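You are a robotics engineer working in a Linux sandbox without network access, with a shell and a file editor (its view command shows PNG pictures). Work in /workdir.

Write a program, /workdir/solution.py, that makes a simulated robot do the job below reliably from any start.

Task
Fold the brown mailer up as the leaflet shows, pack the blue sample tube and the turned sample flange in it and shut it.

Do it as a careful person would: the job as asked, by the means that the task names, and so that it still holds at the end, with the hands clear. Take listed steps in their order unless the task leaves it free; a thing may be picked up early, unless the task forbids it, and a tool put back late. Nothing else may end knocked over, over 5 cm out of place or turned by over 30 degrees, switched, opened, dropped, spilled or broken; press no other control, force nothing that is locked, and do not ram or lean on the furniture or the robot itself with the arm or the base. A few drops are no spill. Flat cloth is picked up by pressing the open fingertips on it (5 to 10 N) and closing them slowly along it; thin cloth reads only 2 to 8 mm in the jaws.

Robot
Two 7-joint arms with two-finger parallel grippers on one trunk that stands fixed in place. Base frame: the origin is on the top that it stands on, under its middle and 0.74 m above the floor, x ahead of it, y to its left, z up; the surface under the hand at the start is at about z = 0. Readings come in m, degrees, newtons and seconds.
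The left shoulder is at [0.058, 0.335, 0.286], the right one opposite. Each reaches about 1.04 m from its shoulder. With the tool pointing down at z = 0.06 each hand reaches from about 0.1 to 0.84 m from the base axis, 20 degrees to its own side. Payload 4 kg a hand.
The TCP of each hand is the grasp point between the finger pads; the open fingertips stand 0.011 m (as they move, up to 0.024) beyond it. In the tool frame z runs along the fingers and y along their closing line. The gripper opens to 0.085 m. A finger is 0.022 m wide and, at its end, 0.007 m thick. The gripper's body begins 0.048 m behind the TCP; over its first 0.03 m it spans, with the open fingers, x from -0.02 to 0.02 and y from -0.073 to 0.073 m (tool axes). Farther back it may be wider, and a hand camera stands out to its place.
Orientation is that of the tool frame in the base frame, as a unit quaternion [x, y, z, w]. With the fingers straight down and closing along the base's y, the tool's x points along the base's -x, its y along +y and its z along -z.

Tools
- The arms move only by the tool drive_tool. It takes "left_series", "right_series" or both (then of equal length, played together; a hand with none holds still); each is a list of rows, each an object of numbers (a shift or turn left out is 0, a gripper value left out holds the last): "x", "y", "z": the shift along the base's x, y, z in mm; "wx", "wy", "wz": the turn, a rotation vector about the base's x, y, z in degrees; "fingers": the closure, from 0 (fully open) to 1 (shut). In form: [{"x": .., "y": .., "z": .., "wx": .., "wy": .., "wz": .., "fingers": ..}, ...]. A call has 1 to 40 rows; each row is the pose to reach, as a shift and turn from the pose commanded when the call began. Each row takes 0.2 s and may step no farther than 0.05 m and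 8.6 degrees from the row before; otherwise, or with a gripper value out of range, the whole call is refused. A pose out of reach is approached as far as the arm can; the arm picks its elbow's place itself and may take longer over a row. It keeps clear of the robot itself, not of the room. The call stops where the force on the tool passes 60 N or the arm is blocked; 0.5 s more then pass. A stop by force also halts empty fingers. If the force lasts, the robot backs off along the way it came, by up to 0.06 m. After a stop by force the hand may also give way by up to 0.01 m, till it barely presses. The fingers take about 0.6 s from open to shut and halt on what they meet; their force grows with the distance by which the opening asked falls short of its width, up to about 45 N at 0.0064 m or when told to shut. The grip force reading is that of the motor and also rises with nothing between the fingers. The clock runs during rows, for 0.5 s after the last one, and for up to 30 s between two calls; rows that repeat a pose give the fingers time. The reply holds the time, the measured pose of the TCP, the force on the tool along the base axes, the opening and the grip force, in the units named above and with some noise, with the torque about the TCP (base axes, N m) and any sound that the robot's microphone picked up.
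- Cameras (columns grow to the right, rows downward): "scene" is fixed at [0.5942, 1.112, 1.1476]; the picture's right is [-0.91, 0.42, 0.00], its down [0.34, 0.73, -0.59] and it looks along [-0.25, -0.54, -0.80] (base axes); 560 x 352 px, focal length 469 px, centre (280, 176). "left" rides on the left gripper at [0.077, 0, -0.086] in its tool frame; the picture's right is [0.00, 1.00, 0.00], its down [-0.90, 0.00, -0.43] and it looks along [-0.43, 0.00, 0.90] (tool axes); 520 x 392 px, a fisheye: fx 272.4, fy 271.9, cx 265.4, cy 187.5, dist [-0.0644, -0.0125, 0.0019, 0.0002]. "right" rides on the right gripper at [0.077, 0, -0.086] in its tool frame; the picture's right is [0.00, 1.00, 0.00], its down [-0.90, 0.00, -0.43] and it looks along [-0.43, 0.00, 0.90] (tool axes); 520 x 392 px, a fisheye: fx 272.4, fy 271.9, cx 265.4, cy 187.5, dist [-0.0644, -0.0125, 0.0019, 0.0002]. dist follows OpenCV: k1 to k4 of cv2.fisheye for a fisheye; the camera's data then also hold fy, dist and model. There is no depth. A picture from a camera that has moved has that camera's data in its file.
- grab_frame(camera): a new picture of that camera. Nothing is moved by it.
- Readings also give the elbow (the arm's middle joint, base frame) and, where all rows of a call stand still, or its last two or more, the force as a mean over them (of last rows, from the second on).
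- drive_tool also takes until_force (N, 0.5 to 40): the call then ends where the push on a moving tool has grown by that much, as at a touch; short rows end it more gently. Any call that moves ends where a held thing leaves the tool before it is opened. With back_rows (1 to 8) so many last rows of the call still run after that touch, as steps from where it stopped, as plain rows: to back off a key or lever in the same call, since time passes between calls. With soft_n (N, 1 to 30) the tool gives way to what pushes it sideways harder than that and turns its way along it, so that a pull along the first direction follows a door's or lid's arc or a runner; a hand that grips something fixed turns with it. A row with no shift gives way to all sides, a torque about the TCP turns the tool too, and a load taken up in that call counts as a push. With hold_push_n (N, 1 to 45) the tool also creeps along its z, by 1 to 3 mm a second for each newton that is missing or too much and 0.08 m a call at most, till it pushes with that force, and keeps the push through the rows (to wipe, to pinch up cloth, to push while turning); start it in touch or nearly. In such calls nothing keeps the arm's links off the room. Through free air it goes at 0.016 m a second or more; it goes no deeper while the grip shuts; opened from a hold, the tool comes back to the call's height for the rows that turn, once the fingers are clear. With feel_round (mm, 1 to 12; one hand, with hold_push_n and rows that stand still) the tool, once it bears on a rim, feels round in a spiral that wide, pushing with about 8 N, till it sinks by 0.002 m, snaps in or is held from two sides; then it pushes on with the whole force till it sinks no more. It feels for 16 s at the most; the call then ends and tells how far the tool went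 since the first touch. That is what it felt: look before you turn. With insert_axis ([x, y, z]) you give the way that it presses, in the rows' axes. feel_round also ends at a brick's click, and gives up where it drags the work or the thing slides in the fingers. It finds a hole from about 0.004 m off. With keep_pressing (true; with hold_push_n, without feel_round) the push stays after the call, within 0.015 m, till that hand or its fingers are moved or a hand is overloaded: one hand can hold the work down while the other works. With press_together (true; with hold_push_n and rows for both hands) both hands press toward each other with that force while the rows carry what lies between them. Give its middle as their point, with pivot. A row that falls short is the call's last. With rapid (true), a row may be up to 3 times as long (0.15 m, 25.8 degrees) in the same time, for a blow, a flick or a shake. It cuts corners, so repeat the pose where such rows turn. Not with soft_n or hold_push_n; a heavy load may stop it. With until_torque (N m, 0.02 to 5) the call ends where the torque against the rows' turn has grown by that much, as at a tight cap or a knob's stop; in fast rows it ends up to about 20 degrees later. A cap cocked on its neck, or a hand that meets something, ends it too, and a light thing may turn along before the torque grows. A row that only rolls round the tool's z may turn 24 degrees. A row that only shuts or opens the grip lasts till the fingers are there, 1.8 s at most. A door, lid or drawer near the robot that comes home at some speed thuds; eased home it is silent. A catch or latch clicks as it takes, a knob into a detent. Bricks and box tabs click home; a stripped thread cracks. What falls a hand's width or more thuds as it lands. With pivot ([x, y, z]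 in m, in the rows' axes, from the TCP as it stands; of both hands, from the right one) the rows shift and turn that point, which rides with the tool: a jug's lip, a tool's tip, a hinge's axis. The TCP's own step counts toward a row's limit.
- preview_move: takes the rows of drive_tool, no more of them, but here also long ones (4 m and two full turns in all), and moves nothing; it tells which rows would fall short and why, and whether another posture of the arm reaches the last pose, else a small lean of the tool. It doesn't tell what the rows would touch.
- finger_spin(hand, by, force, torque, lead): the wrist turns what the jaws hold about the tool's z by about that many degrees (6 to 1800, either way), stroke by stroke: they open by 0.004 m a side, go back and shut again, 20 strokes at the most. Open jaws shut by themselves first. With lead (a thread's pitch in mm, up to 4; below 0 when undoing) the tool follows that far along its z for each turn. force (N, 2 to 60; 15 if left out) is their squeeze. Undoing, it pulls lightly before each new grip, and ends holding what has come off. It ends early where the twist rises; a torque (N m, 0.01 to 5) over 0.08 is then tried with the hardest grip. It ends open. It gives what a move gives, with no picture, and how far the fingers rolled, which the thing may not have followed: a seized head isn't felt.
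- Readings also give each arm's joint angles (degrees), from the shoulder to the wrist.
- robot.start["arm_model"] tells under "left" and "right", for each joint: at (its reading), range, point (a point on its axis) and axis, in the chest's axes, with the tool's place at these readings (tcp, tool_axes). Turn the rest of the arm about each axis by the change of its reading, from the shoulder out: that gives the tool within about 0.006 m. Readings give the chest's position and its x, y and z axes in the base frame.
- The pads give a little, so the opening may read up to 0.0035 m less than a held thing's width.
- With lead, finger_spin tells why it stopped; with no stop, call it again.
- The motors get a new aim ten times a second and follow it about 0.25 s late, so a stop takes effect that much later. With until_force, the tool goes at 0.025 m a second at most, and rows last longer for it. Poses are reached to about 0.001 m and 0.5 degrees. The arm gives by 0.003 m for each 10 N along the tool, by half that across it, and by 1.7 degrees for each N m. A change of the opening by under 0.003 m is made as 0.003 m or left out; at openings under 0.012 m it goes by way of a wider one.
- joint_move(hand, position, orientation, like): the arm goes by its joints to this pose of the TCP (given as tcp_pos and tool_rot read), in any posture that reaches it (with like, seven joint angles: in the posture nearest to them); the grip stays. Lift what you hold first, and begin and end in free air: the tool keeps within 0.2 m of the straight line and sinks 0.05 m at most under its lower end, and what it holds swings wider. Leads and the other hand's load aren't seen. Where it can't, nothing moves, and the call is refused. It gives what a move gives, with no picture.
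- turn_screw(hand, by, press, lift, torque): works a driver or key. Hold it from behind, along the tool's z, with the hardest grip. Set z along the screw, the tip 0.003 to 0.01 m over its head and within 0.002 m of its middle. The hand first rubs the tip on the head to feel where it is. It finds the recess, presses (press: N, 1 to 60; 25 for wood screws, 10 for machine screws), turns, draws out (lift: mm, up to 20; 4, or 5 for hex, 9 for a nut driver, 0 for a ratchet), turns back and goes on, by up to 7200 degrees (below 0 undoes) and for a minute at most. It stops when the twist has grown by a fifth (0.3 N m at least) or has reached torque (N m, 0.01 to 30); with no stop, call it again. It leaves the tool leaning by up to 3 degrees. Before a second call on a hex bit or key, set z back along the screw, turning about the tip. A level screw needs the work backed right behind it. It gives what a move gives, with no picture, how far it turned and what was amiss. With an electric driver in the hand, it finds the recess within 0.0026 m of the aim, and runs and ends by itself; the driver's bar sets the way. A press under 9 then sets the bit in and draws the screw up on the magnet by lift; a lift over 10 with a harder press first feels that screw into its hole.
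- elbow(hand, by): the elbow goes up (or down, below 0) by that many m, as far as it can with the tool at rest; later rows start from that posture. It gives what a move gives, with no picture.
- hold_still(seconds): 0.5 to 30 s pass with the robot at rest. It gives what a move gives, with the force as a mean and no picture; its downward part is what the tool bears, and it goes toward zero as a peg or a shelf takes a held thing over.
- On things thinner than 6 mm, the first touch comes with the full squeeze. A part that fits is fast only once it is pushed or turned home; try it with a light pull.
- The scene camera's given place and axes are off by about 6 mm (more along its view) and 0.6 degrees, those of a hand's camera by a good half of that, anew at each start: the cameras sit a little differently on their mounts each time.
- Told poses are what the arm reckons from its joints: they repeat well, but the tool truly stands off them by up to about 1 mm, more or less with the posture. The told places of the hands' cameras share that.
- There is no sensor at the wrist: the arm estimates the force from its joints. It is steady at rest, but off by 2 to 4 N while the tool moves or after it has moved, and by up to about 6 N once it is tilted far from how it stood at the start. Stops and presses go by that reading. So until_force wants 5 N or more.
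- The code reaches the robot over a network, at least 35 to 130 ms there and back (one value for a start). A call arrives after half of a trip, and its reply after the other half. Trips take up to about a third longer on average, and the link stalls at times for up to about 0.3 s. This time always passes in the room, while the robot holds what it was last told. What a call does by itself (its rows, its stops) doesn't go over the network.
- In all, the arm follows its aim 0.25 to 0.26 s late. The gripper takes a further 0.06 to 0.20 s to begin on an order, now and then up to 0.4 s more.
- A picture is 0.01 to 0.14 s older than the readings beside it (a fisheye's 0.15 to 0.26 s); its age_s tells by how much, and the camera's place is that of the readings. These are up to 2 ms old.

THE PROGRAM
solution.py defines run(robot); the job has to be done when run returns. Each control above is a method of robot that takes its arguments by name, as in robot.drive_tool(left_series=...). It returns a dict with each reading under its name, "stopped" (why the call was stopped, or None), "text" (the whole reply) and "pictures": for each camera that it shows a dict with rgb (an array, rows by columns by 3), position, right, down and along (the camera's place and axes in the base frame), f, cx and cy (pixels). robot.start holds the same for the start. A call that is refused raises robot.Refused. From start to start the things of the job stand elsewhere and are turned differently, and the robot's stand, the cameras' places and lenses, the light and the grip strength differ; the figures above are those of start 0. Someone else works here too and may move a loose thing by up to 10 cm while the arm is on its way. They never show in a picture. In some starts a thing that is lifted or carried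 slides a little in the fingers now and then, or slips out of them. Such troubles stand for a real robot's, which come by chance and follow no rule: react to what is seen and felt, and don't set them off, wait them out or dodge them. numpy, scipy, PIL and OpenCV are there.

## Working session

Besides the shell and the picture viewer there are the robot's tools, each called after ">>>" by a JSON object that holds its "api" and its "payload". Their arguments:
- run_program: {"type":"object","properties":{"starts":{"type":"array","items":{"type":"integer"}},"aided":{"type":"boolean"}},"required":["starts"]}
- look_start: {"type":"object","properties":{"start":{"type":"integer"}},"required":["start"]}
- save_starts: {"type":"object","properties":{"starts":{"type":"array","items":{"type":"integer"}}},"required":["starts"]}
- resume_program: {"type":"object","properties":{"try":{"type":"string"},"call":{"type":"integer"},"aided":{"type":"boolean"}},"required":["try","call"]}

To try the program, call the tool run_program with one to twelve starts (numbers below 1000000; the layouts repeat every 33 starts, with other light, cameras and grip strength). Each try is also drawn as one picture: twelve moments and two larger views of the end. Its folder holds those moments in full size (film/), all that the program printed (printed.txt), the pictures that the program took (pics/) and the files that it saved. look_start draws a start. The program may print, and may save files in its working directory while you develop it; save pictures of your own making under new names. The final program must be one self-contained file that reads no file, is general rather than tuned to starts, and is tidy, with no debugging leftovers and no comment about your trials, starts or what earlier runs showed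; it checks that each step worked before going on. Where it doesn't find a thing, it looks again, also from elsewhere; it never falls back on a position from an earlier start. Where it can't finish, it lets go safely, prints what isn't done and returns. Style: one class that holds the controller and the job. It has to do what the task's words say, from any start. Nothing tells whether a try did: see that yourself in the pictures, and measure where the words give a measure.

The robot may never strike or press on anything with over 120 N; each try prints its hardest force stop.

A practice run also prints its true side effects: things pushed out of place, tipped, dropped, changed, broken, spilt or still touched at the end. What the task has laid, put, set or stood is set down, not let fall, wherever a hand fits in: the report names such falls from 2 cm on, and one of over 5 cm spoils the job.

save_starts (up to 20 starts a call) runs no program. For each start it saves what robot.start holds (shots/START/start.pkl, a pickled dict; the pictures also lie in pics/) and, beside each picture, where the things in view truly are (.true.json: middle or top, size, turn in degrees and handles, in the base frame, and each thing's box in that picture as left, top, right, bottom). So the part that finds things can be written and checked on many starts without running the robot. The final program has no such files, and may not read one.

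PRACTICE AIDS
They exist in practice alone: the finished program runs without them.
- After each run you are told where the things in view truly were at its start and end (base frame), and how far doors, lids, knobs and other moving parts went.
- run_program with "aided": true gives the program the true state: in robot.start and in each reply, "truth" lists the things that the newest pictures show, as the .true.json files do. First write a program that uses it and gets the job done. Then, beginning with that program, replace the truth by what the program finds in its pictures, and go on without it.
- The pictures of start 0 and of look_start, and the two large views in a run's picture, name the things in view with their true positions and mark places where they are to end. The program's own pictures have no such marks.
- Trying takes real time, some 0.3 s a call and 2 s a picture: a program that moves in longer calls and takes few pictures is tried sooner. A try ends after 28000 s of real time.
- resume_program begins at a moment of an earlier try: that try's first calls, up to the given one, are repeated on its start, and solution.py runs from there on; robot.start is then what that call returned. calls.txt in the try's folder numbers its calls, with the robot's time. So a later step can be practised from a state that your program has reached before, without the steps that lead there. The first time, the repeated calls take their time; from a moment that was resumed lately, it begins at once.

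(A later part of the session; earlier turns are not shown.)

>>> {"api": "run_program", "payload": {"starts": [20,13,17,25,0,2,9], "aided": true}}

```text
start 20: the program ran to its end; ended at 635 s after 489 calls; force stops 0; side effects: none; picture: runs/051_start20/film.png
truly, at the start (base frame, m): brown mailer middle [0.242, -0.069, 0.002], turned -166.0 degrees; blue sample tube middle [0.227, 0.211, 0.01], turned -104.0 degrees; brown mailer inside top [0.243, -0.073, 0.003], turned -166.0 degrees; turned sample flange middle [0.01, -0.205, 0.009], turned 124.0 degrees; brown mailer left front ear middle [0.342, 0.048, 0.002], turned to -0.0 degrees (shut 90.0, open 0.0); leaflet middle [0.579, -0.062, 0.133], turned -87.0 degrees; brown mailer left inner wall middle [0.439, -0.019, 0.002], turned to 0.0 degrees (shut 90.0, open 0.0); brown mailer left wall top middle [0.406, -0.027, 0.002], turned to 0.0 degrees (shut 90.0, open 0.0); brown mailer left outer wall middle [0.372, -0.036, 0.002], turned to -0.0 degrees (shut 90.0, open 0.0); brown mailer left lid wing middle [0.398, -0.215, 0.002], turned to 0.0 degrees (shut 90.0, open 0.0); brown mailer lid middle [0.286, -0.243, 0.002], turned to -0.0 degrees (shut 90.0, open 0.0); brown mailer tuck flap middle [0.307, -0.326, 0.002], turned to -0.0 degrees (shut 90.0, open 0.0); brown mailer front wall middle [0.219, 0.018, 0.002], turned to 0.0 degrees (shut 90.0, open 0.0); brown mailer left back ear middle [0.386, -0.125, 0.002], turned to 0.0 degrees (shut 90.0, open 0.0); brown mailer back wall middle [0.264, -0.157, 0.002], turned to -0.0 degrees (shut 90.0, open 0.0); brown mailer right lid wing middle [0.174, -0.272, 0.002], turned to 0.0 degrees (shut 90.0, open 0.0)
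truly, at the end (base frame, m): brown mailer middle [0.381, -0.329, 0.002], turned 150.0 degrees; blue sample tube middle [0.227, 0.211, 0.01], turned -104.0 degrees; brown mailer inside top [0.379, -0.333, 0.003], turned 150.0 degrees; turned sample flange middle [0.386, 0.242, 0.009], turned 140.0 degrees; brown mailer left lid wing middle [0.391, -0.543, 0.002], turned to 0.3 degrees (shut 90.0, open 0.0); brown mailer tuck flap middle [0.248, -0.558, 0.002], turned to 0.0 degrees (shut 90.0, open 0.0); brown mailer lid middle [0.291, -0.485, 0.002], turned to -0.0 degrees (shut 90.0, open 0.0); brown mailer left back ear middle [0.445, -0.47, 0.002], turned to 0.4 degrees (shut 90.0, open 0.0); brown mailer back wall middle [0.335, -0.408, 0.002], turned to 0.0 degrees (shut 90.0, open 0.0); brown mailer right front ear middle [0.308, -0.206, 0.031], turned to -23.0 degrees (shut 90.0, open 0.0); brown mailer right lid wing middle [0.191, -0.428, 0.002], turned to 0.2 degrees (shut 90.0, open 0.0); brown mailer left outer wall middle [0.498, -0.397, 0.002], turned to 0.0 degrees (shut 90.0, open 0.0); brown mailer front wall middle [0.411, -0.277, 0.033], turned to 87.8 degrees (shut 90.0, open 0.0); brown mailer left wall top middle [0.528, -0.414, 0.002], turned to -0.0 degrees (shut 90.0, open 0.0); brown mailer left inner wall middle [0.558, -0.431, 0.002], turned to -0.0 degrees (shut 90.0, open 0.0); leaflet middle [0.579, -0.062, 0.133], turned -87.0 degrees
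truly, parts that move: brown mailer left front ear turns from 90 (shut) to 0 (open) degrees: -0 at the start, -47.1 to 0.1 on the way, -23 at the end; brown mailer left inner wall turns from 90 (shut) to 0 (open) degrees: 0 at the start, 0 to 0 on the way, -0 at the end; brown mailer left wall top turns from 90 (shut) to 0 (open) degrees: 0 at the start, 0 to 0 on the way, -0 at the end; brown mailer left outer wall turns from 90 (shut) to 0 (open) degrees: -0 at the start, -0 to 0.4 on the way, 0 at the end; brown mailer left lid wing turns from 90 (shut) to 0 (open) degrees: 0 at the start, 0 to 0.3 on the way, 0.3 at the end; brown mailer lid turns from 90 (shut) to 0 (open) degrees: -0 at the start, -0 to 0.2 on the way, -0 at the end; brown mailer tuck flap turns from 90 (shut) to 0 (open) degrees: -0 at the start, -0 to -0 on the way, 0 at the end; brown mailer front wall turns from 90 (shut) to 0 (open) degrees: 0 at the start, 0 to 151.7 on the way, 87.8 at the end
FAILED the mailer cannot be brought to where its back wall can be folded real 927 cpu 83 rss 341

start 13: the program ran to its end; ended at 199 s after 79 calls; force stops 0; side effects: none; picture: runs/051_start13/film.png
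truly, at the start (base frame, m): brown mailer middle [0.119, 0.164, 0.002], turned 21.0 degrees; blue sample tube middle [0.281, 0.425, 0.01], turned 76.0 degrees; brown mailer inside top [0.118, 0.168, 0.003], turned 21.0 degrees; turned sample flange middle [0.003, -0.095, 0.009], turned 21.0 degrees; tape measure middle [0.49, 0.76, 0.033], turned -120.0 degrees; brown mailer right front ear middle [0.269, 0.125, 0.002], turned to -0.0 degrees (shut 90.0, open 0.0); leaflet middle [0.528, 0.255, 0.133], turned -91.0 degrees; brown mailer right inner wall middle [0.31, 0.236, 0.002], turned to 0.0 degrees (shut 90.0, open 0.0); brown mailer right wall top middle [0.278, 0.224, 0.002], turned to 0.0 degrees (shut 90.0, open 0.0); brown mailer right outer wall middle [0.246, 0.212, 0.002], turned to -0.0 degrees (shut 90.0, open 0.0); brown mailer front wall middle [0.151, 0.079, 0.002], turned to 0.0 degrees (shut 90.0, open 0.0); brown mailer right back ear middle [0.206, 0.292, 0.002], turned to 0.0 degrees (shut 90.0, open 0.0); brown mailer right lid wing middle [0.164, 0.373, 0.002], turned to 0.0 degrees (shut 90.0, open 0.0)
truly, at the end (base frame, m): brown mailer middle [0.138, 0.115, 0.002], turned 10.0 degrees; blue sample tube middle [0.281, 0.425, 0.01], turned 76.0 degrees; brown mailer inside top [0.137, 0.119, 0.003], turned 10.0 degrees; turned sample flange middle [-0.005, -0.082, 0.009], turned 14.0 degrees; brown mailer front wall middle [0.154, 0.026, 0.002], turned to 0.1 degrees (shut 90.0, open 0.0); brown mailer right front ear middle [0.278, 0.05, 0.002], turned to 0.1 degrees (shut 90.0, open 0.0); brown mailer left front ear middle [0.03, 0.005, 0.002], turned to 0.0 degrees (shut 90.0, open 0.0); brown mailer right outer wall middle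 [0.271, 0.139, 0.002], turned to -0.0 degrees (shut 90.0, open 0.0); brown mailer right wall top middle [0.305, 0.145, 0.002], turned to 0.4 degrees (shut 90.0, open 0.0); brown mailer right inner wall middle [0.339, 0.151, 0.002], turned to -0.0 degrees (shut 90.0, open 0.0); brown mailer left outer wall middle [0.005, 0.091, 0.002], turned to 0.0 degrees (shut 90.0, open 0.0); brown mailer back wall middle [0.122, 0.204, 0.002], turned to 0.0 degrees (shut 90.0, open 0.0); brown mailer left wall top middle [-0.029, 0.085, 0.002], turned to 0.0 degrees (shut 90.0, open 0.0); brown mailer right back ear middle [0.246, 0.225, 0.002], turned to 0.1 degrees (shut 90.0, open 0.0); brown mailer left inner wall middle [-0.063, 0.079, 0.002], turned to 0.0 degrees (shut 90.0, open 0.0); brown mailer left back ear middle [-0.002, 0.181, 0.002], turned to 0.0 degrees (shut 90.0, open 0.0)
truly, parts that move: brown mailer right front ear turns from 90 (shut) to 0 (open) degrees: -0 at the start, -0 to 0.1 on the way, 0.1 at the end; brown mailer right inner wall turns from 90 (shut) to 0 (open) degrees: 0 at the start, 0 to 0 on the way, -0 at the end; brown mailer right wall top turns from 90 (shut) to 0 (open) degrees: 0 at the start, 0 to 0.4 on the way, 0.4 at the end; brown mailer right outer wall turns from 90 (shut) to 0 (open) degrees: -0 at the start, -0 to -0 on the way, -0 at the end; brown mailer front wall turns from 90 (shut) to 0 (open) degrees: 0 at the start, 0 to 0.1 on the way, 0.1 at the end; brown mailer right back ear turns from 90 (shut) to 0 (open) degrees: 0 at the start, 0 to 0.1 on the way, 0.1 at the end; brown mailer right lid wing turns from 90 (shut) to 0 (open) degrees: 0 at the start, 0 to 0 on the way, 0 at the end; brown mailer tuck flap turns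 from 90 (shut) to 0 (open) degrees: -0 at the start, -0 to -0 on the way, 0 at the end
FAILED the mailer cannot be brought to where its front wall can be folded real 531 cpu 259 rss 342

start 17: the program ran to its end; ended at 894 s after 526 calls; force stops 0; side effects: none; picture: runs/051_start17/film.png
truly, at the start (base frame, m): brown mailer middle [0.184, -0.016, 0.002], turned -19.0 degrees; blue sample tube middle [0.191, 0.37, 0.01], turned -133.0 degrees; brown mailer inside top [0.185, -0.012, 0.003], turned -19.0 degrees; turned sample flange middle [0.009, -0.243, 0.009], turned 75.0 degrees; leaflet middle [0.554, -0.062, 0.133], turned -101.0 degrees; brown mailer right lid wing middle [0.352, 0.116, 0.002], turned to 0.0 degrees (shut 90.0, open 0.0); brown mailer right inner wall middle [0.376, -0.084, 0.002], turned to 0.0 degrees (shut 90.0, open 0.0); brown mailer tuck flap middle [0.271, 0.234, 0.002], turned to -0.0 degrees (shut 90.0, open 0.0); brown mailer right wall top middle [0.344, -0.072, 0.002], turned to 0.0 degrees (shut 90.0, open 0.0); brown mailer lid middle [0.243, 0.153, 0.002], turned to -0.0 degrees (shut 90.0, open 0.0); brown mailer right back ear middle [0.332, 0.026, 0.002], turned to 0.0 degrees (shut 90.0, open 0.0); brown mailer right front ear middle [0.273, -0.142, 0.002], turned to -0.0 degrees (shut 90.0, open 0.0); brown mailer right outer wall middle [0.311, -0.061, 0.002], turned to -0.0 degrees (shut 90.0, open 0.0); brown mailer back wall middle [0.214, 0.069, 0.002], turned to -0.0 degrees (shut 90.0, open 0.0); brown mailer left lid wing middle [0.134, 0.192, 0.002], turned to 0.0 degrees (shut 90.0, open 0.0); brown mailer left back ear middle [0.094, 0.11, 0.002], turned to 0.0 degrees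 (shut 90.0, open 0.0)
truly, at the end (base frame, m): brown mailer middle [0.301, -0.49, 0.002], turned 0.0 degrees; blue sample tube middle [0.191, 0.37, 0.01], turned -133.0 degrees; brown mailer inside top [0.301, -0.486, 0.003], turned 0.0 degrees; turned sample flange middle [0.12, 0.53, 0.009], turned -49.0 degrees; brown mailer right lid wing middle [0.416, -0.31, 0.002], turned to 0.2 degrees (shut 90.0, open 0.0); brown mailer right back ear middle [0.427, -0.401, 0.002], turned to 0.3 degrees (shut 90.0, open 0.0); brown mailer lid middle [0.301, -0.311, 0.002], turned to 0.0 degrees (shut 90.0, open 0.0); brown mailer back wall middle [0.301, -0.4, 0.002], turned to -0.0 degrees (shut 90.0, open 0.0); brown mailer right outer wall middle [0.436, -0.491, 0.002], turned to 0.1 degrees (shut 90.0, open 0.0); brown mailer tuck flap middle [0.301, -0.226, 0.002], turned to 0.0 degrees (shut 90.0, open 0.0); brown mailer right wall top middle [0.471, -0.491, 0.002], turned to 0.3 degrees (shut 90.0, open 0.0); brown mailer right front ear middle [0.425, -0.561, 0.031], turned to -22.6 degrees (shut 90.0, open 0.0); brown mailer right inner wall middle [0.505, -0.491, 0.002], turned to 0.1 degrees (shut 90.0, open 0.0); brown mailer front wall middle [0.301, -0.55, 0.033], turned to 88.1 degrees (shut 90.0, open 0.0); brown mailer left lid wing middle [0.186, -0.31, 0.002], turned to 0.1 degrees (shut 90.0, open 0.0); brown mailer left back ear middle [0.175, -0.401, 0.002], turned to 0.2 degrees (shut 90.0, open 0.0)
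truly, parts that move: brown mailer right lid wing turns from 90 (shut) to 0 (open) degrees: 0 at the start, 0 to 0.3 on the way, 0.2 at the end; brown mailer right inner wall turns from 90 (shut) to 0 (open) degrees: 0 at the start, 0 to 0.1 on the way, 0.1 at the end; brown mailer tuck flap turns from 90 (shut) to 0 (open) degrees: -0 at the start, -0 to -0 on the way, 0 at the end; brown mailer right wall top turns from 90 (shut) to 0 (open) degrees: 0 at the start, 0 to 0.4 on the way, 0.3 at the end; brown mailer lid turns from 90 (shut) to 0 (open) degrees: -0 at the start, -0 to 0.2 on the way, 0 at the end; brown mailer right back ear turns from 90 (shut) to 0 (open) degrees: 0 at the start, 0 to 0.4 on the way, 0.3 at the end; brown mailer right front ear turns from 90 (shut) to 0 (open) degrees: -0 at the start, -46.4 to 0.2 on the way, -22.6 at the end; brown mailer right outer wall turns from 90 (shut) to 0 (open) degrees: -0 at the start, -0 to 0.4 on the way, 0.1 at the end
FAILED the mailer cannot be brought to where its back wall can be folded real 1189 cpu 92 rss 341

start 25: the program ran to its end; ended at 729 s after 457 calls; force stops 0; side effects: none; picture: runs/051_start25/film.png
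truly, at the start (base frame, m): brown mailer middle [0.287, 0.407, 0.002], turned -25.0 degrees; blue sample tube middle [0.438, 0.726, 0.01], turned 119.0 degrees; brown mailer inside top [0.289, 0.411, 0.003], turned -25.0 degrees; turned sample flange middle [0.022, 0.238, 0.009], turned 49.0 degrees; leaflet middle [0.52, 0.047, 0.133], turned -135.0 degrees; brown mailer left lid wing middle [0.258, 0.619, 0.002], turned to 0.0 degrees (shut 90.0, open 0.0); brown mailer right front ear middle [0.364, 0.273, 0.002], turned to -0.0 degrees (shut 90.0, open 0.0); brown mailer tuck flap middle [0.398, 0.648, 0.002], turned to -0.0 degrees (shut 90.0, open 0.0); brown mailer left back ear middle [0.21, 0.541, 0.002], turned to 0.0 degrees (shut 90.0, open 0.0); brown mailer right inner wall middle [0.473, 0.322, 0.002], turned to 0.0 degrees (shut 90.0, open 0.0); brown mailer right wall top middle [0.441, 0.336, 0.002], turned to 0.0 degrees (shut 90.0, open 0.0); brown mailer lid middle [0.362, 0.57, 0.002], turned to -0.0 degrees (shut 90.0, open 0.0); brown mailer front wall middle [0.249, 0.325, 0.002], turned to 0.0 degrees (shut 90.0, open 0.0); brown mailer right outer wall middle [0.41, 0.351, 0.002], turned to -0.0 degrees (shut 90.0, open 0.0); brown mailer left inner wall middle [0.102, 0.493, 0.002], turned to -0.0 degrees (shut 90.0, open 0.0); brown mailer left wall top middle [0.133, 0.478, 0.002], turned to -0.0 degrees (shut 90.0, open 0.0)
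truly, at the end (base frame, m): brown mailer middle [0.411, 0.35, 0.002], turned 30.0 degrees; blue sample tube middle [0.438, 0.726, 0.01], turned 119.0 degrees; brown mailer inside top [0.409, 0.354, 0.003], turned 30.0 degrees; turned sample flange middle [0.022, 0.238, 0.009], turned 49.0 degrees; brown mailer right lid wing middle [0.42, 0.564, 0.002], turned to 0.3 degrees (shut 90.0, open 0.0); brown mailer tuck flap middle [0.278, 0.579, 0.002], turned to 0.0 degrees (shut 90.0, open 0.0); brown mailer lid middle [0.321, 0.506, 0.002], turned to 0.0 degrees (shut 90.0, open 0.0); brown mailer right back ear middle [0.475, 0.49, 0.002], turned to 0.2 degrees (shut 90.0, open 0.0); leaflet middle [0.52, 0.047, 0.133], turned -135.0 degrees; brown mailer back wall middle [0.365, 0.429, 0.002], turned to -0.0 degrees (shut 90.0, open 0.0); brown mailer left lid wing middle [0.221, 0.448, 0.002], turned to 0.1 degrees (shut 90.0, open 0.0); brown mailer right outer wall middle [0.528, 0.418, 0.002], turned to 0.2 degrees (shut 90.0, open 0.0); brown mailer right wall top middle [0.558, 0.435, 0.002], turned to 0.0 degrees (shut 90.0, open 0.0); brown mailer right inner wall middle [0.587, 0.452, 0.002], turned to -0.0 degrees (shut 90.0, open 0.0); brown mailer left back ear middle [0.257, 0.364, 0.002], turned to 0.2 degrees (shut 90.0, open 0.0); brown mailer right front ear middle [0.553, 0.353, 0.031], turned to -19.1 degrees (shut 90.0, open 0.0)
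truly, parts that move: brown mailer left lid wing turns from 90 (shut) to 0 (open) degrees: 0 at the start, 0 to 0.1 on the way, 0.1 at the end; brown mailer right front ear turns from 90 (shut) to 0 (open) degrees: -0 at the start, -40.9 to -0 on the way, -19.1 at the end; brown mailer tuck flap turns from 90 (shut) to 0 (open) degrees: -0 at the start, -0 to -0 on the way, 0 at the end; brown mailer left back ear turns from 90 (shut) to 0 (open) degrees: 0 at the start, 0 to 0.2 on the way, 0.2 at the end; brown mailer right inner wall turns from 90 (shut) to 0 (open) degrees: 0 at the start, 0 to 0 on the way, -0 at the end; brown mailer right wall top turns from 90 (shut) to 0 (open) degrees: 0 at the start, 0 to 0 on the way, 0 at the end; brown mailer lid turns from 90 (shut) to 0 (open) degrees: -0 at the start, -0 to 0.2 on the way, 0 at the end; brown mailer front wall turns from 90 (shut) to 0 (open) degrees: 0 at the start, 0 to 150.1 on the way, 87.7 at the end
FAILED the mailer cannot be brought to where its back wall can be folded real 962 cpu 66 rss 350

start 0: the program ran to its end; ended at 243 s after 146 calls; force stops 0; side effects: none; picture: runs/051_start0/film.png
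truly, at the start (base frame, m): brown mailer middle [0.229, 0.439, 0.002], turned -116.0 degrees; blue sample tube middle [0.597, 0.599, 0.01], turned 11.0 degrees; brown mailer inside top [0.232, 0.437, 0.003], turned -116.0 degrees; turned sample flange middle [0.094, 0.117, 0.009], turned 5.0 degrees; leaflet middle [0.466, 0.038, 0.133], turned -142.0 degrees; brown mailer left inner wall middle [0.32, 0.622, 0.002], turned to 0.0 degrees (shut 90.0, open 0.0); brown mailer left back ear middle [0.365, 0.512, 0.002], turned to 0.0 degrees (shut 90.0, open 0.0); brown mailer left wall top middle [0.304, 0.591, 0.002], turned to 0.0 degrees (shut 90.0, open 0.0); brown mailer left lid wing middle [0.441, 0.462, 0.002], turned to 0.0 degrees (shut 90.0, open 0.0); brown mailer left outer wall middle [0.289, 0.56, 0.002], turned to -0.0 degrees (shut 90.0, open 0.0); brown mailer right lid wing middle [0.338, 0.255, 0.002], turned to 0.0 degrees (shut 90.0, open 0.0); brown mailer left front ear middle [0.205, 0.592, 0.002], turned to -0.0 degrees (shut 90.0, open 0.0); brown mailer right back ear middle [0.252, 0.286, 0.002], turned to 0.0 degrees (shut 90.0, open 0.0); brown mailer back wall middle [0.31, 0.398, 0.002], turned to -0.0 degrees (shut 90.0, open 0.0); brown mailer tuck flap middle [0.466, 0.321, 0.002], turned to -0.0 degrees (shut 90.0, open 0.0); brown mailer lid middle [0.389, 0.359, 0.002], turned to -0.0 degrees (shut 90.0, open 0.0)
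truly, at the end (base frame, m): brown mailer middle [0.276, 0.442, 0.002], turned -174.0 degrees; blue sample tube middle [0.597, 0.599, 0.01], turned 11.0 degrees; brown mailer inside top [0.277, 0.438, 0.003], turned -174.0 degrees; turned sample flange middle [0.094, 0.117, 0.009], turned 5.0 degrees; brown mailer back wall middle [0.286, 0.352, 0.002], turned to 0.0 degrees (shut 90.0, open 0.0); brown mailer left front ear middle [0.392, 0.544, 0.002], turned to 0.3 degrees (shut 90.0, open 0.0); brown mailer front wall middle [0.267, 0.532, 0.002], turned to 0.1 degrees (shut 90.0, open 0.0); brown mailer lid middle [0.296, 0.264, 0.002], turned to -0.0 degrees (shut 90.0, open 0.0); brown mailer left outer wall middle [0.411, 0.457, 0.002], turned to 0.1 degrees (shut 90.0, open 0.0); brown mailer right back ear middle [0.161, 0.34, 0.002], turned to 0.4 degrees (shut 90.0, open 0.0); brown mailer left back ear middle [0.411, 0.367, 0.002], turned to 0.3 degrees (shut 90.0, open 0.0); brown mailer right lid wing middle [0.181, 0.251, 0.002], turned to 0.2 degrees (shut 90.0, open 0.0); brown mailer left lid wing middle [0.41, 0.275, 0.002], turned to 0.4 degrees (shut 90.0, open 0.0); brown mailer left wall top middle [0.445, 0.46, 0.002], turned to 0.0 degrees (shut 90.0, open 0.0); brown mailer tuck flap middle [0.305, 0.179, 0.002], turned to 0.0 degrees (shut 90.0, open 0.0); brown mailer left inner wall middle [0.479, 0.464, 0.002], turned to 0.0 degrees (shut 90.0, open 0.0)
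truly, parts that move: brown mailer left inner wall turns from 90 (shut) to 0 (open) degrees: 0 at the start, 0 to 0 on the way, 0 at the end; brown mailer left back ear turns from 90 (shut) to 0 (open) degrees: 0 at the start, 0 to 0.3 on the way, 0.3 at the end; brown mailer left wall top turns from 90 (shut) to 0 (open) degrees: 0 at the start, 0 to 0 on the way, 0 at the end; brown mailer left lid wing turns from 90 (shut) to 0 (open) degrees: 0 at the start, 0 to 0.4 on the way, 0.4 at the end; brown mailer left outer wall turns from 90 (shut) to 0 (open) degrees: -0 at the start, -0 to 0.2 on the way, 0.1 at the end; brown mailer right lid wing turns from 90 (shut) to 0 (open) degrees: 0 at the start, 0 to 0.4 on the way, 0.2 at the end; brown mailer left front ear turns from 90 (shut) to 0 (open) degrees: -0 at the start, -0 to 0.3 on the way, 0.3 at the end; brown mailer right back ear turns from 90 (shut) to 0 (open) degrees: 0 at the start, 0 to 0.4 on the way, 0.4 at the end
FAILED the front wall does not stay folded real 412 cpu 48 rss 350

start 2: the program ran to its end; ended at 403 s after 222 calls; force stops 1, the hardest at 60 N; side effects: none; picture: runs/051_start2/film.png
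truly, at the start (base frame, m): brown mailer middle [0.199, 0.087, 0.002], turned 173.0 degrees; blue sample tube middle [0.227, 0.312, 0.01], turned 176.0 degrees; brown mailer inside top [0.198, 0.083, 0.003], turned 173.0 degrees; turned sample flange middle [0.067, -0.211, 0.009], turned -105.0 degrees; brown mailer left wall top middle [0.368, 0.068, 0.002], turned to 0.0 degrees (shut 90.0, open 0.0); brown mailer left inner wall middle [0.402, 0.064, 0.002], turned to 0.0 degrees (shut 90.0, open 0.0); brown mailer left outer wall middle [0.333, 0.072, 0.002], turned to -0.0 degrees (shut 90.0, open 0.0); leaflet middle [0.585, 0.046, 0.133], turned -90.0 degrees; brown mailer left back ear middle [0.314, -0.016, 0.002], turned to 0.0 degrees (shut 90.0, open 0.0); brown mailer left front ear middle [0.334, 0.162, 0.002], turned to -0.0 degrees (shut 90.0, open 0.0); brown mailer left lid wing middle [0.293, -0.105, 0.002], turned to 0.0 degrees (shut 90.0, open 0.0); tape measure middle [0.54, 0.61, 0.033], turned -120.0 degrees; brown mailer back wall middle [0.188, -0.003, 0.002], turned to -0.0 degrees (shut 90.0, open 0.0); brown mailer front wall middle [0.209, 0.177, 0.002], turned to 0.0 degrees (shut 90.0, open 0.0); brown mailer lid middle [0.178, -0.091, 0.002], turned to -0.0 degrees (shut 90.0, open 0.0); brown mailer tuck flap middle [0.168, -0.176, 0.002], turned to -0.0 degrees (shut 90.0, open 0.0)
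truly, at the end (base frame, m): brown mailer middle [0.389, -0.327, 0.002], turned 152.0 degrees; blue sample tube middle [0.227, 0.312, 0.01], turned 176.0 degrees; brown mailer inside top [0.387, -0.33, 0.003], turned 152.0 degrees; turned sample flange middle [0.026, -0.592, 0.009], turned -160.0 degrees; brown mailer left lid wing middle [0.414, -0.523, 0.068], turned to 0.3 degrees (shut 90.0, open 0.0); brown mailer lid middle [0.313, -0.467, 0.067], turned to 4.4 degrees (shut 90.0, open 0.0); brown mailer tuck flap middle [0.285, -0.519, 0.126], turned to 29.3 degrees (shut 90.0, open 0.0); brown mailer back wall middle [0.348, -0.403, 0.018], turned to 31.1 degrees (shut 90.0, open 0.0); brown mailer left back ear middle [0.46, -0.461, 0.017], turned to 0.2 degrees (shut 90.0, open 0.0); brown mailer left outer wall middle [0.508, -0.391, 0.002], turned to 0.0 degrees (shut 90.0, open 0.0); brown mailer right lid wing middle [0.211, -0.413, 0.068], turned to 0.1 degrees (shut 90.0, open 0.0); brown mailer left wall top middle [0.539, -0.408, 0.002], turned to -0.1 degrees (shut 90.0, open 0.0); brown mailer front wall middle [0.42, -0.27, 0.032], turned to 79.7 degrees (shut 90.0, open 0.0); brown mailer left front ear middle [0.533, -0.325, 0.03], turned to -12.7 degrees (shut 90.0, open 0.0); brown mailer right back ear middle [0.238, -0.341, 0.017], turned to 0.0 degrees (shut 90.0, open 0.0); brown mailer left inner wall middle [0.569, -0.424, 0.002], turned to 0.1 degrees (shut 90.0, open 0.0)
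truly, parts that move: brown mailer left wall top turns from 90 (shut) to 0 (open) degrees: 0 at the start, -0.1 to 0 on the way, -0.1 at the end; brown mailer left inner wall turns from 90 (shut) to 0 (open) degrees: 0 at the start, 0 to 0.1 on the way, 0.1 at the end; brown mailer left outer wall turns from 90 (shut) to 0 (open) degrees: -0 at the start, -0 to 0.3 on the way, 0 at the end; brown mailer left back ear turns from 90 (shut) to 0 (open) degrees: 0 at the start, 0 to 0.3 on the way, 0.2 at the end; brown mailer left front ear turns from 90 (shut) to 0 (open) degrees: -0 at the start, -27.9 to 0.2 on the way, -12.7 at the end; brown mailer left lid wing turns from 90 (shut) to 0 (open) degrees: 0 at the start, 0 to 0.3 on the way, 0.3 at the end; brown mailer back wall turns from 90 (shut) to 0 (open) degrees: -0 at the start, -0 to 34.4 on the way, 31.1 at the end; brown mailer front wall turns from 90 (shut) to 0 (open) degrees: 0 at the start, 0 to 147.1 on the way, 79.7 at the end
FAILED the back wall does not stay folded real 676 cpu 63 rss 341

start 9: the program ran to its end; ended at 188 s after 112 calls; force stops 0; side effects: none; picture: runs/051_start9/film.png
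truly, at the start (base frame, m): brown mailer middle [0.264, 0.391, 0.002], turned -161.0 degrees; blue sample tube middle [0.615, 0.447, 0.01], turned -124.0 degrees; brown mailer inside top [0.266, 0.387, 0.003], turned -161.0 degrees; turned sample flange middle [0.08, 0.128, 0.009], turned -170.0 degrees; leaflet middle [0.474, 0.02, 0.133], turned -149.0 degrees; brown mailer left wall top middle [0.425, 0.447, 0.002], turned to 0.0 degrees (shut 90.0, open 0.0); brown mailer left inner wall middle [0.457, 0.458, 0.002], turned to 0.0 degrees (shut 90.0, open 0.0); brown mailer left front ear middle [0.355, 0.517, 0.002], turned to -0.0 degrees (shut 90.0, open 0.0); brown mailer left outer wall middle [0.392, 0.435, 0.002], turned to -0.0 degrees (shut 90.0, open 0.0); brown mailer tuck flap middle [0.351, 0.141, 0.002], turned to -0.0 degrees (shut 90.0, open 0.0); brown mailer left back ear middle [0.413, 0.348, 0.002], turned to 0.0 degrees (shut 90.0, open 0.0); brown mailer front wall middle [0.235, 0.476, 0.002], turned to 0.0 degrees (shut 90.0, open 0.0); brown mailer lid middle [0.323, 0.222, 0.002], turned to -0.0 degrees (shut 90.0, open 0.0); brown mailer right lid wing middle [0.214, 0.183, 0.002], turned to 0.0 degrees (shut 90.0, open 0.0); brown mailer left lid wing middle [0.432, 0.259, 0.002], turned to 0.0 degrees (shut 90.0, open 0.0); brown mailer back wall middle [0.294, 0.305, 0.002], turned to -0.0 degrees (shut 90.0, open 0.0)
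truly, at the end (base frame, m): brown mailer middle [0.304, 0.437, 0.002], turned -156.0 degrees; blue sample tube middle [0.615, 0.447, 0.01], turned -124.0 degrees; brown mailer inside top [0.306, 0.434, 0.003], turned -156.0 degrees; turned sample flange middle [0.08, 0.128, 0.009], turned -170.0 degrees; brown mailer left front ear middle [0.383, 0.57, 0.002], turned to 0.3 degrees (shut 90.0, open 0.0); brown mailer front wall middle [0.267, 0.52, 0.002], turned to 0.2 degrees (shut 90.0, open 0.0); brown mailer left outer wall middle [0.427, 0.492, 0.002], turned to -0.0 degrees (shut 90.0, open 0.0); brown mailer left wall top middle [0.459, 0.507, 0.002], turned to 0.6 degrees (shut 90.0, open 0.0); brown mailer lid middle [0.377, 0.274, 0.002], turned to -0.0 degrees (shut 90.0, open 0.0); brown mailer right lid wing middle [0.272, 0.226, 0.002], turned to 0.1 degrees (shut 90.0, open 0.0); brown mailer back wall middle [0.341, 0.355, 0.002], turned to 0.0 degrees (shut 90.0, open 0.0); brown mailer left inner wall middle [0.491, 0.521, 0.002], turned to 0.0 degrees (shut 90.0, open 0.0); brown mailer right back ear middle [0.225, 0.305, 0.002], turned to 0.2 degrees (shut 90.0, open 0.0); brown mailer tuck flap middle [0.412, 0.196, 0.002], turned to 0.0 degrees (shut 90.0, open 0.0); brown mailer left back ear middle [0.456, 0.407, 0.002], turned to 0.3 degrees (shut 90.0, open 0.0); brown mailer right front ear middle [0.153, 0.468, 0.002], turned to 0.1 degrees (shut 90.0, open 0.0)
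truly, parts that move: brown mailer left wall top turns from 90 (shut) to 0 (open) degrees: 0 at the start, 0 to 0.7 on the way, 0.6 at the end; brown mailer left inner wall turns from 90 (shut) to 0 (open) degrees: 0 at the start, 0 to 0 on the way, 0 at the end; brown mailer left front ear turns from 90 (shut) to 0 (open) degrees: -0 at the start, -0 to 0.3 on the way, 0.3 at the end; brown mailer left outer wall turns from 90 (shut) to 0 (open) degrees: -0 at the start, -0.1 to 0.4 on the way, -0 at the end; brown mailer tuck flap turns from 90 (shut) to 0 (open) degrees: -0 at the start, -0 to -0 on the way, 0 at the end; brown mailer left back ear turns from 90 (shut) to 0 (open) degrees: 0 at the start, 0 to 0.3 on the way, 0.3 at the end; brown mailer front wall turns from 90 (shut) to 0 (open) degrees: 0 at the start, 0 to 0.2 on the way, 0.2 at the end; brown mailer lid turns from 90 (shut) to 0 (open) degrees: -0 at the start, -0.1 to -0 on the way, -0 at the end
FAILED the front wall does not stay folded real 339 cpu 41 rss 342
```

```bash
cd /workdir; for s in 20 17 25; do echo == $s; head -n 30 runs/051_start$s/steps.txt | cut -c1-170; done
```

```text
== 20
29 t58   refind tube 0,0,1
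31 t62   refind flange -1,-1,0
31 t62 transfer flange left -64,0,-77 [ 0.01  -0.205  7.051] [0.385 0.242 1.047]
34 t96   refind flange -6,-3,0
48 t115   refind flange -5,-4,0
48 t115 push left -147,-120,0 6 [ 0.223 -0.149 -3.156]
60 t134   at 7,0,2 
60 t134 push left 0,-132,0 6 [ 0.218 -0.249 -3.118]
71 t149   at 0,0,1 
71 t149 FRONT WALL left [ 0.218 -0.249 -3.107] slack 0.019 k -30,-142,30 hold -25,15,3 -45,77,-46 22,-40,-89
86 t184    !! stopped in row 4 (right hand): the held thing left the tool; the commanded pose is now the measured one
94 t193   at 0,-1,0 f=89 fe-=-23 fe+=-23
94 t193 lead [ 0.382 -0.328 -3.665]
114 t228   at 0,0,0 
114 t228 lead [ 0.382 -0.328  2.618]
128 t244   at 0,0,0 
128 t244 lead [ 0.382 -0.328  2.618]
142 t259   at -1,0,0 
142 t259 lead [ 0.382 -0.328  2.618]
155 t274   at 1,0,0 
155 t274 lead [ 0.382 -0.328  2.618]
169 t288   at -1,0,0 
169 t288 lead [ 0.382 -0.328  2.618]
183 t302   at 0,1,0 
183 t302 lead [ 0.382 -0.328  2.618]
197 t316   at -1,0,0 
197 t316 lead [ 0.382 -0.328  2.618]
211 t330   at 0,1,0 
211 t330 lead [ 0.382 -0.328  2.618]
224 t344   at 0,1,0 
== 17
30 t58   refind tube -2,-3,1
33 t63   refind flange 1,-4,0
33 t63 push right 98,258,0 11 [ 0.143 -0.014  0.289]
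47 t120   at -8,-16,-2 
47 t120 push right 204,-65,0 10 [0.128 0.044 0.807]
59 t144   at -17,6,-2 
59 t144 rub right 131,19,3 4 [0.166 0.035 0.768]
71 t162   at 13,0,-5 
71 t162 rub right 0,45,3 6 [ 0.232 -0.026  0.681]
84 t178   at -3,-16,-1 
84 t178 FRONT WALL right [ 0.239 -0.04   0.663] slack 0.017 k 30,-142,30 hold 25,15,3 -45,77,-46 22,-40,-89
99 t217    !! stopped in row 4 (left hand): the held thing left the tool; the commanded pose is now the measured one
109 t232   at -1,-1,0 f=89 fe-=-23 fe+=-23
109 t232 transfer flange right -64,0,-77 [ 0.009 -0.243  7.418] [0.12  0.53  5.236]
112 t240   refind flange -7,-4,0
128 t271   refind flange 0,8,0
128 t271 lead [ 0.301 -0.49   0.   ]
143 t300   at 0,0,0 
143 t300 lead [ 0.301 -0.49   0.   ]
158 t323   at 0,0,0 
158 t323 lead [ 0.301 -0.49   0.   ]
173 t345   at 1,0,0 
173 t345 lead [ 0.301 -0.49   0.   ]
189 t371   at -1,0,0 
189 t371 lead [ 0.301 -0.49   0.   ]
205 t398   at 0,-1,0 
205 t398 lead [ 0.301 -0.49   0.   ]
220 t420   at 0,0,0 
220 t420 lead [ 0.301 -0.49   0.   ]
234 t442   at 0,-1,0 
== 25
30 t57   refind tube -1,3,-3
33 t62   refind flange -1,0,0
33 t62 FRONT WALL right [ 0.288  0.408 -0.428] slack 0.021 k 30,-140,30 hold 0,15,3 0,88,-47 0,-47,-88
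50 t120    !! stopped in row 4 (left hand): the held thing left the tool; the commanded pose is now the measured one
58 t129   at 0,-3,0 f=88 fe-=-19 fe+=-19
58 t129 lead [0.411 0.35  0.524]
74 t159   at 1,0,0 
74 t159 lead [0.411 0.35  0.524]
88 t180   at 0,0,0 
88 t180 lead [0.411 0.35  0.524]
102 t200   at 0,0,0 
102 t200 lead [0.411 0.35  0.524]
116 t221   at -1,1,0 
116 t221 lead [0.411 0.35  0.524]
130 t242   at 0,0,0 
130 t242 lead [0.411 0.35  0.524]
144 t265   at 0,1,0 
144 t265 lead [0.411 0.35  0.524]
159 t289   at 0,0,0 
159 t289 lead [0.411 0.35  0.524]
174 t311   at 0,1,0 
174 t311 lead [0.411 0.35  0.524]
188 t331   at -1,1,0 
188 t331 lead [0.411 0.35  0.524]
202 t352   at 0,0,0 
202 t352 lead [0.411 0.35  0.524]
216 t373   at 0,0,0 
216 t373 lead [0.411 0.35  0.524]
229 t393   at 0,0,0 
229 t393 lead [0.411 0.35  0.524]
```

```bash
cd /workdir && for s in 13 0 2 9; do echo == $s; head -n 36 runs/051_start$s/steps.txt | cut -c1-170; done
```

```text
== 13
28 t53   refind tube 1,3,1
31 t59   refind flange -1,2,0
31 t59 rub right 150,27,3 4 [0.137 0.114 0.355]
44 t109   at 2,0,-10 
44 t109 transfer flange left -77,0,-64 [ 0.003 -0.095  5.428] [0.03 0.55 0.  ]
51 t135   refind flange -8,1,0
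56 t143    !! stopped in row 2 (left hand): the held thing left the tool; the commanded pose is now the measured one
61 t152   refind flange -1,0,0
61 t152 TROUBLE the flange is not in the fingers None
62 t153 transfer flange left -77,0,-64 [-0.002 -0.087  5.445] [0.03 0.55 0.  ]
66 t166   refind flange -8,2,0
71 t173    !! stopped in row 2 (left hand): the held thing left the tool; the commanded pose is now the measured one
76 t182   refind flange -2,-1,0
76 t182 TROUBLE the flange is not in the fingers None
77 t183 TROUBLE no hand can take the flange out of the way None
78 t192 TROUBLE no hand can take the flange out of the way None
79 t199 TROUBLE no hand can take the flange out of the way None
79 t199 TROUBLE no hand can take the flange out of the way None
79 t199 TROUBLE no hand can take the flange out of the way None
79 t199 TROUBLE no hand can take the flange out of the way None
79 t199 TROUBLE no hand can take the flange out of the way None
79 t199 TROUBLE no hand can take the flange out of the way None
79 t199 TROUBLE no hand can take the flange out of the way None
79 t199 TROUBLE no hand can take the flange out of the way None
79 t199 TROUBLE no hand can take the flange out of the way None
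79 t199 TROUBLE no hand can take the flange out of the way None
79 t199 TROUBLE no hand can take the flange out of the way None
79 t199 TROUBLE no hand can take the flange out of the way None
79 t199 TROUBLE no hand can take the flange out of the way None
79 t199 TROUBLE no hand can take the flange out of the way None
79 t199 TROUBLE no hand can take the flange out of the way None
79 t199 TROUBLE no hand can take the flange out of the way None
79 t199 TROUBLE no hand can take the flange out of the way None
79 t199 TROUBLE no hand can take the flange out of the way None
79 t199 TROUBLE no hand can take the flange out of the way None
79 t199 TROUBLE no hand can take the flange out of the way None
== 0
26 t47   refind tube 0,2,0
29 t52   refind flange 1,0,0
29 t52 rub left 32,158,3 6 [ 0.314  0.468 -2.029]
42 t92   at 1,21,7 
42 t92 push left 126,229,0 5 [ 0.294  0.517 -2.144]
54 t110   at 2,-4,3 
54 t110 push left -98,258,0 10 [ 0.262  0.493 -2.646]
71 t149   at 3,-18,1 
71 t149 push left -204,-65,0 8 [ 0.288  0.461 -3.059]
85 t169   at 15,4,1 
85 t169 FRONT WALL left [ 0.274  0.455 -3.037] slack 0.025 k -30,-142,30 hold 0,15,3 0,88,-47 0,-47,-88
94 t178 TROUBLE the right hand finds nothing to press on None
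105 t189   at 0,5,0 
105 t189 FRONT WALL left [ 0.275  0.45  -3.037] slack 0.023 k -30,-142,30 hold 0,15,3 0,88,-47 0,-47,-88
115 t200 TROUBLE the right hand finds nothing to press on None
126 t217   at -1,4,0 
126 t217 FRONT WALL left [ 0.276  0.446 -3.037] slack 0.021 k -30,-142,30 hold 0,15,3 0,88,-47 0,-47,-88
135 t226 TROUBLE the right hand finds nothing to press on None
146 t243   at 0,4,0 
146 t243 FAILED the front wall does not stay folded [0.276 0.442 0.002 -174.0 t0] 
== 2
32 t62   refind tube 2,-1,1
34 t65   refind flange 4,1,0
34 t65 transfer flange right -64,0,-77 [ 0.067 -0.211  0.96 ] [ 0.026 -0.591  0.   ]
39 t105   refind flange -4,-5,0
53 t124   refind flange -4,0,0
53 t124 push left -204,-65,0 11 [0.196 0.003 2.42 ]
63 t141   at 19,8,2 
63 t141 rub left -123,0,3 4 [ 0.219 -0.024  2.461]
77 t161   at -15,-8,-4 
77 t161 FRONT WALL right [ 0.236 -0.027  2.391] slack 0.026 k -30,-142,30 hold 25,15,3 0,97,-26 0,-26,-97
91 t193    !! stopped in row 4 (left hand): the held thing left the tool; the commanded pose is now the measured one
99 t203   at -1,-1,0 f=86 fe-=-13 fe+=-13
99 t203 lead [ 0.386 -0.322  2.618]
118 t241   at 0,0,0 
118 t241 BACK WALL right [ 0.387 -0.322  2.618] slack 0.020 k -40,319,30 hold 0,-28,3 0,-97,-26 0,26,-97
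134 t277    !! stops so far: 1, the hardest at 60 N | stopped in row 35 (left hand): the force on the tool passed its limit at 60 N (the readings are from after the stop)
134 t277 TROUBLE the right hand was stopped in a fold stopped in row 35 (left hand): the force on the tool passed its limit at 60 N (the readings are from after the stop)
135 t279    !! stops so far: 1, the hardest at 60 N
136 t281    !! stops so far: 1, the hardest at 60 N
137 t283    !! stops so far: 1, the hardest at 60 N
138 t284    !! stops so far: 1, the hardest at 60 N
140 t286    !! stops so far: 1, the hardest at 60 N
142 t290    !! stops so far: 1, the hardest at 60 N
143 t291    !! stops so far: 1, the hardest at 60 N
145 t291   at -2,-29,0 f=80 b=22 tuck=29
145 t291 lead [ 0.386 -0.322  2.618]
146 t296    !! stops so far: 1, the hardest at 60 N
147 t300    !! stops so far: 1, the hardest at 60 N
148 t302    !! stops so far: 1, the hardest at 60 N
149 t303    !! stops so far: 1, the hardest at 60 N
151 t304    !! stops so far: 1, the hardest at 60 N
152 t307    !! stops so far: 1, the hardest at 60 N
153 t309    !! stops so far: 1, the hardest at 60 N
154 t310    !! stops so far: 1, the hardest at 60 N
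155 t312    !! stops so far: 1, the hardest at 60 N
156 t316    !! stops so far: 1, the hardest at 60 N
== 9
29 t56   refind tube 0,-3,1
31 t62   refind flange -3,0,0
31 t62 rub left -131,19,3 4 [ 0.289  0.438 -2.802]
48 t108   at -16,-6,6 
48 t108 FRONT WALL left [ 0.302  0.449 -2.705] slack 0.004 k -30,-140,30 hold 0,15,3 45,77,-46 -22,-40,-89
58 t118 TROUBLE the right hand finds nothing to press on None
69 t132   at 1,4,-1 
69 t132 FRONT WALL left [ 0.303  0.445 -2.723] slack 0.008 k -30,-140,30 hold 0,15,3 45,77,-46 -22,-40,-89
79 t142 TROUBLE the right hand finds nothing to press on None
91 t161   at 2,4,0 
91 t161 FRONT WALL left [ 0.303  0.441 -2.723] slack 0.011 k -30,-140,30 hold 0,15,3 45,77,-46 -22,-40,-89
100 t171 TROUBLE the right hand finds nothing to press on None
112 t188   at 1,4,0 
112 t188 FAILED the front wall does not stay folded [0.304 0.437 0.002 -156.0 t0] 
```

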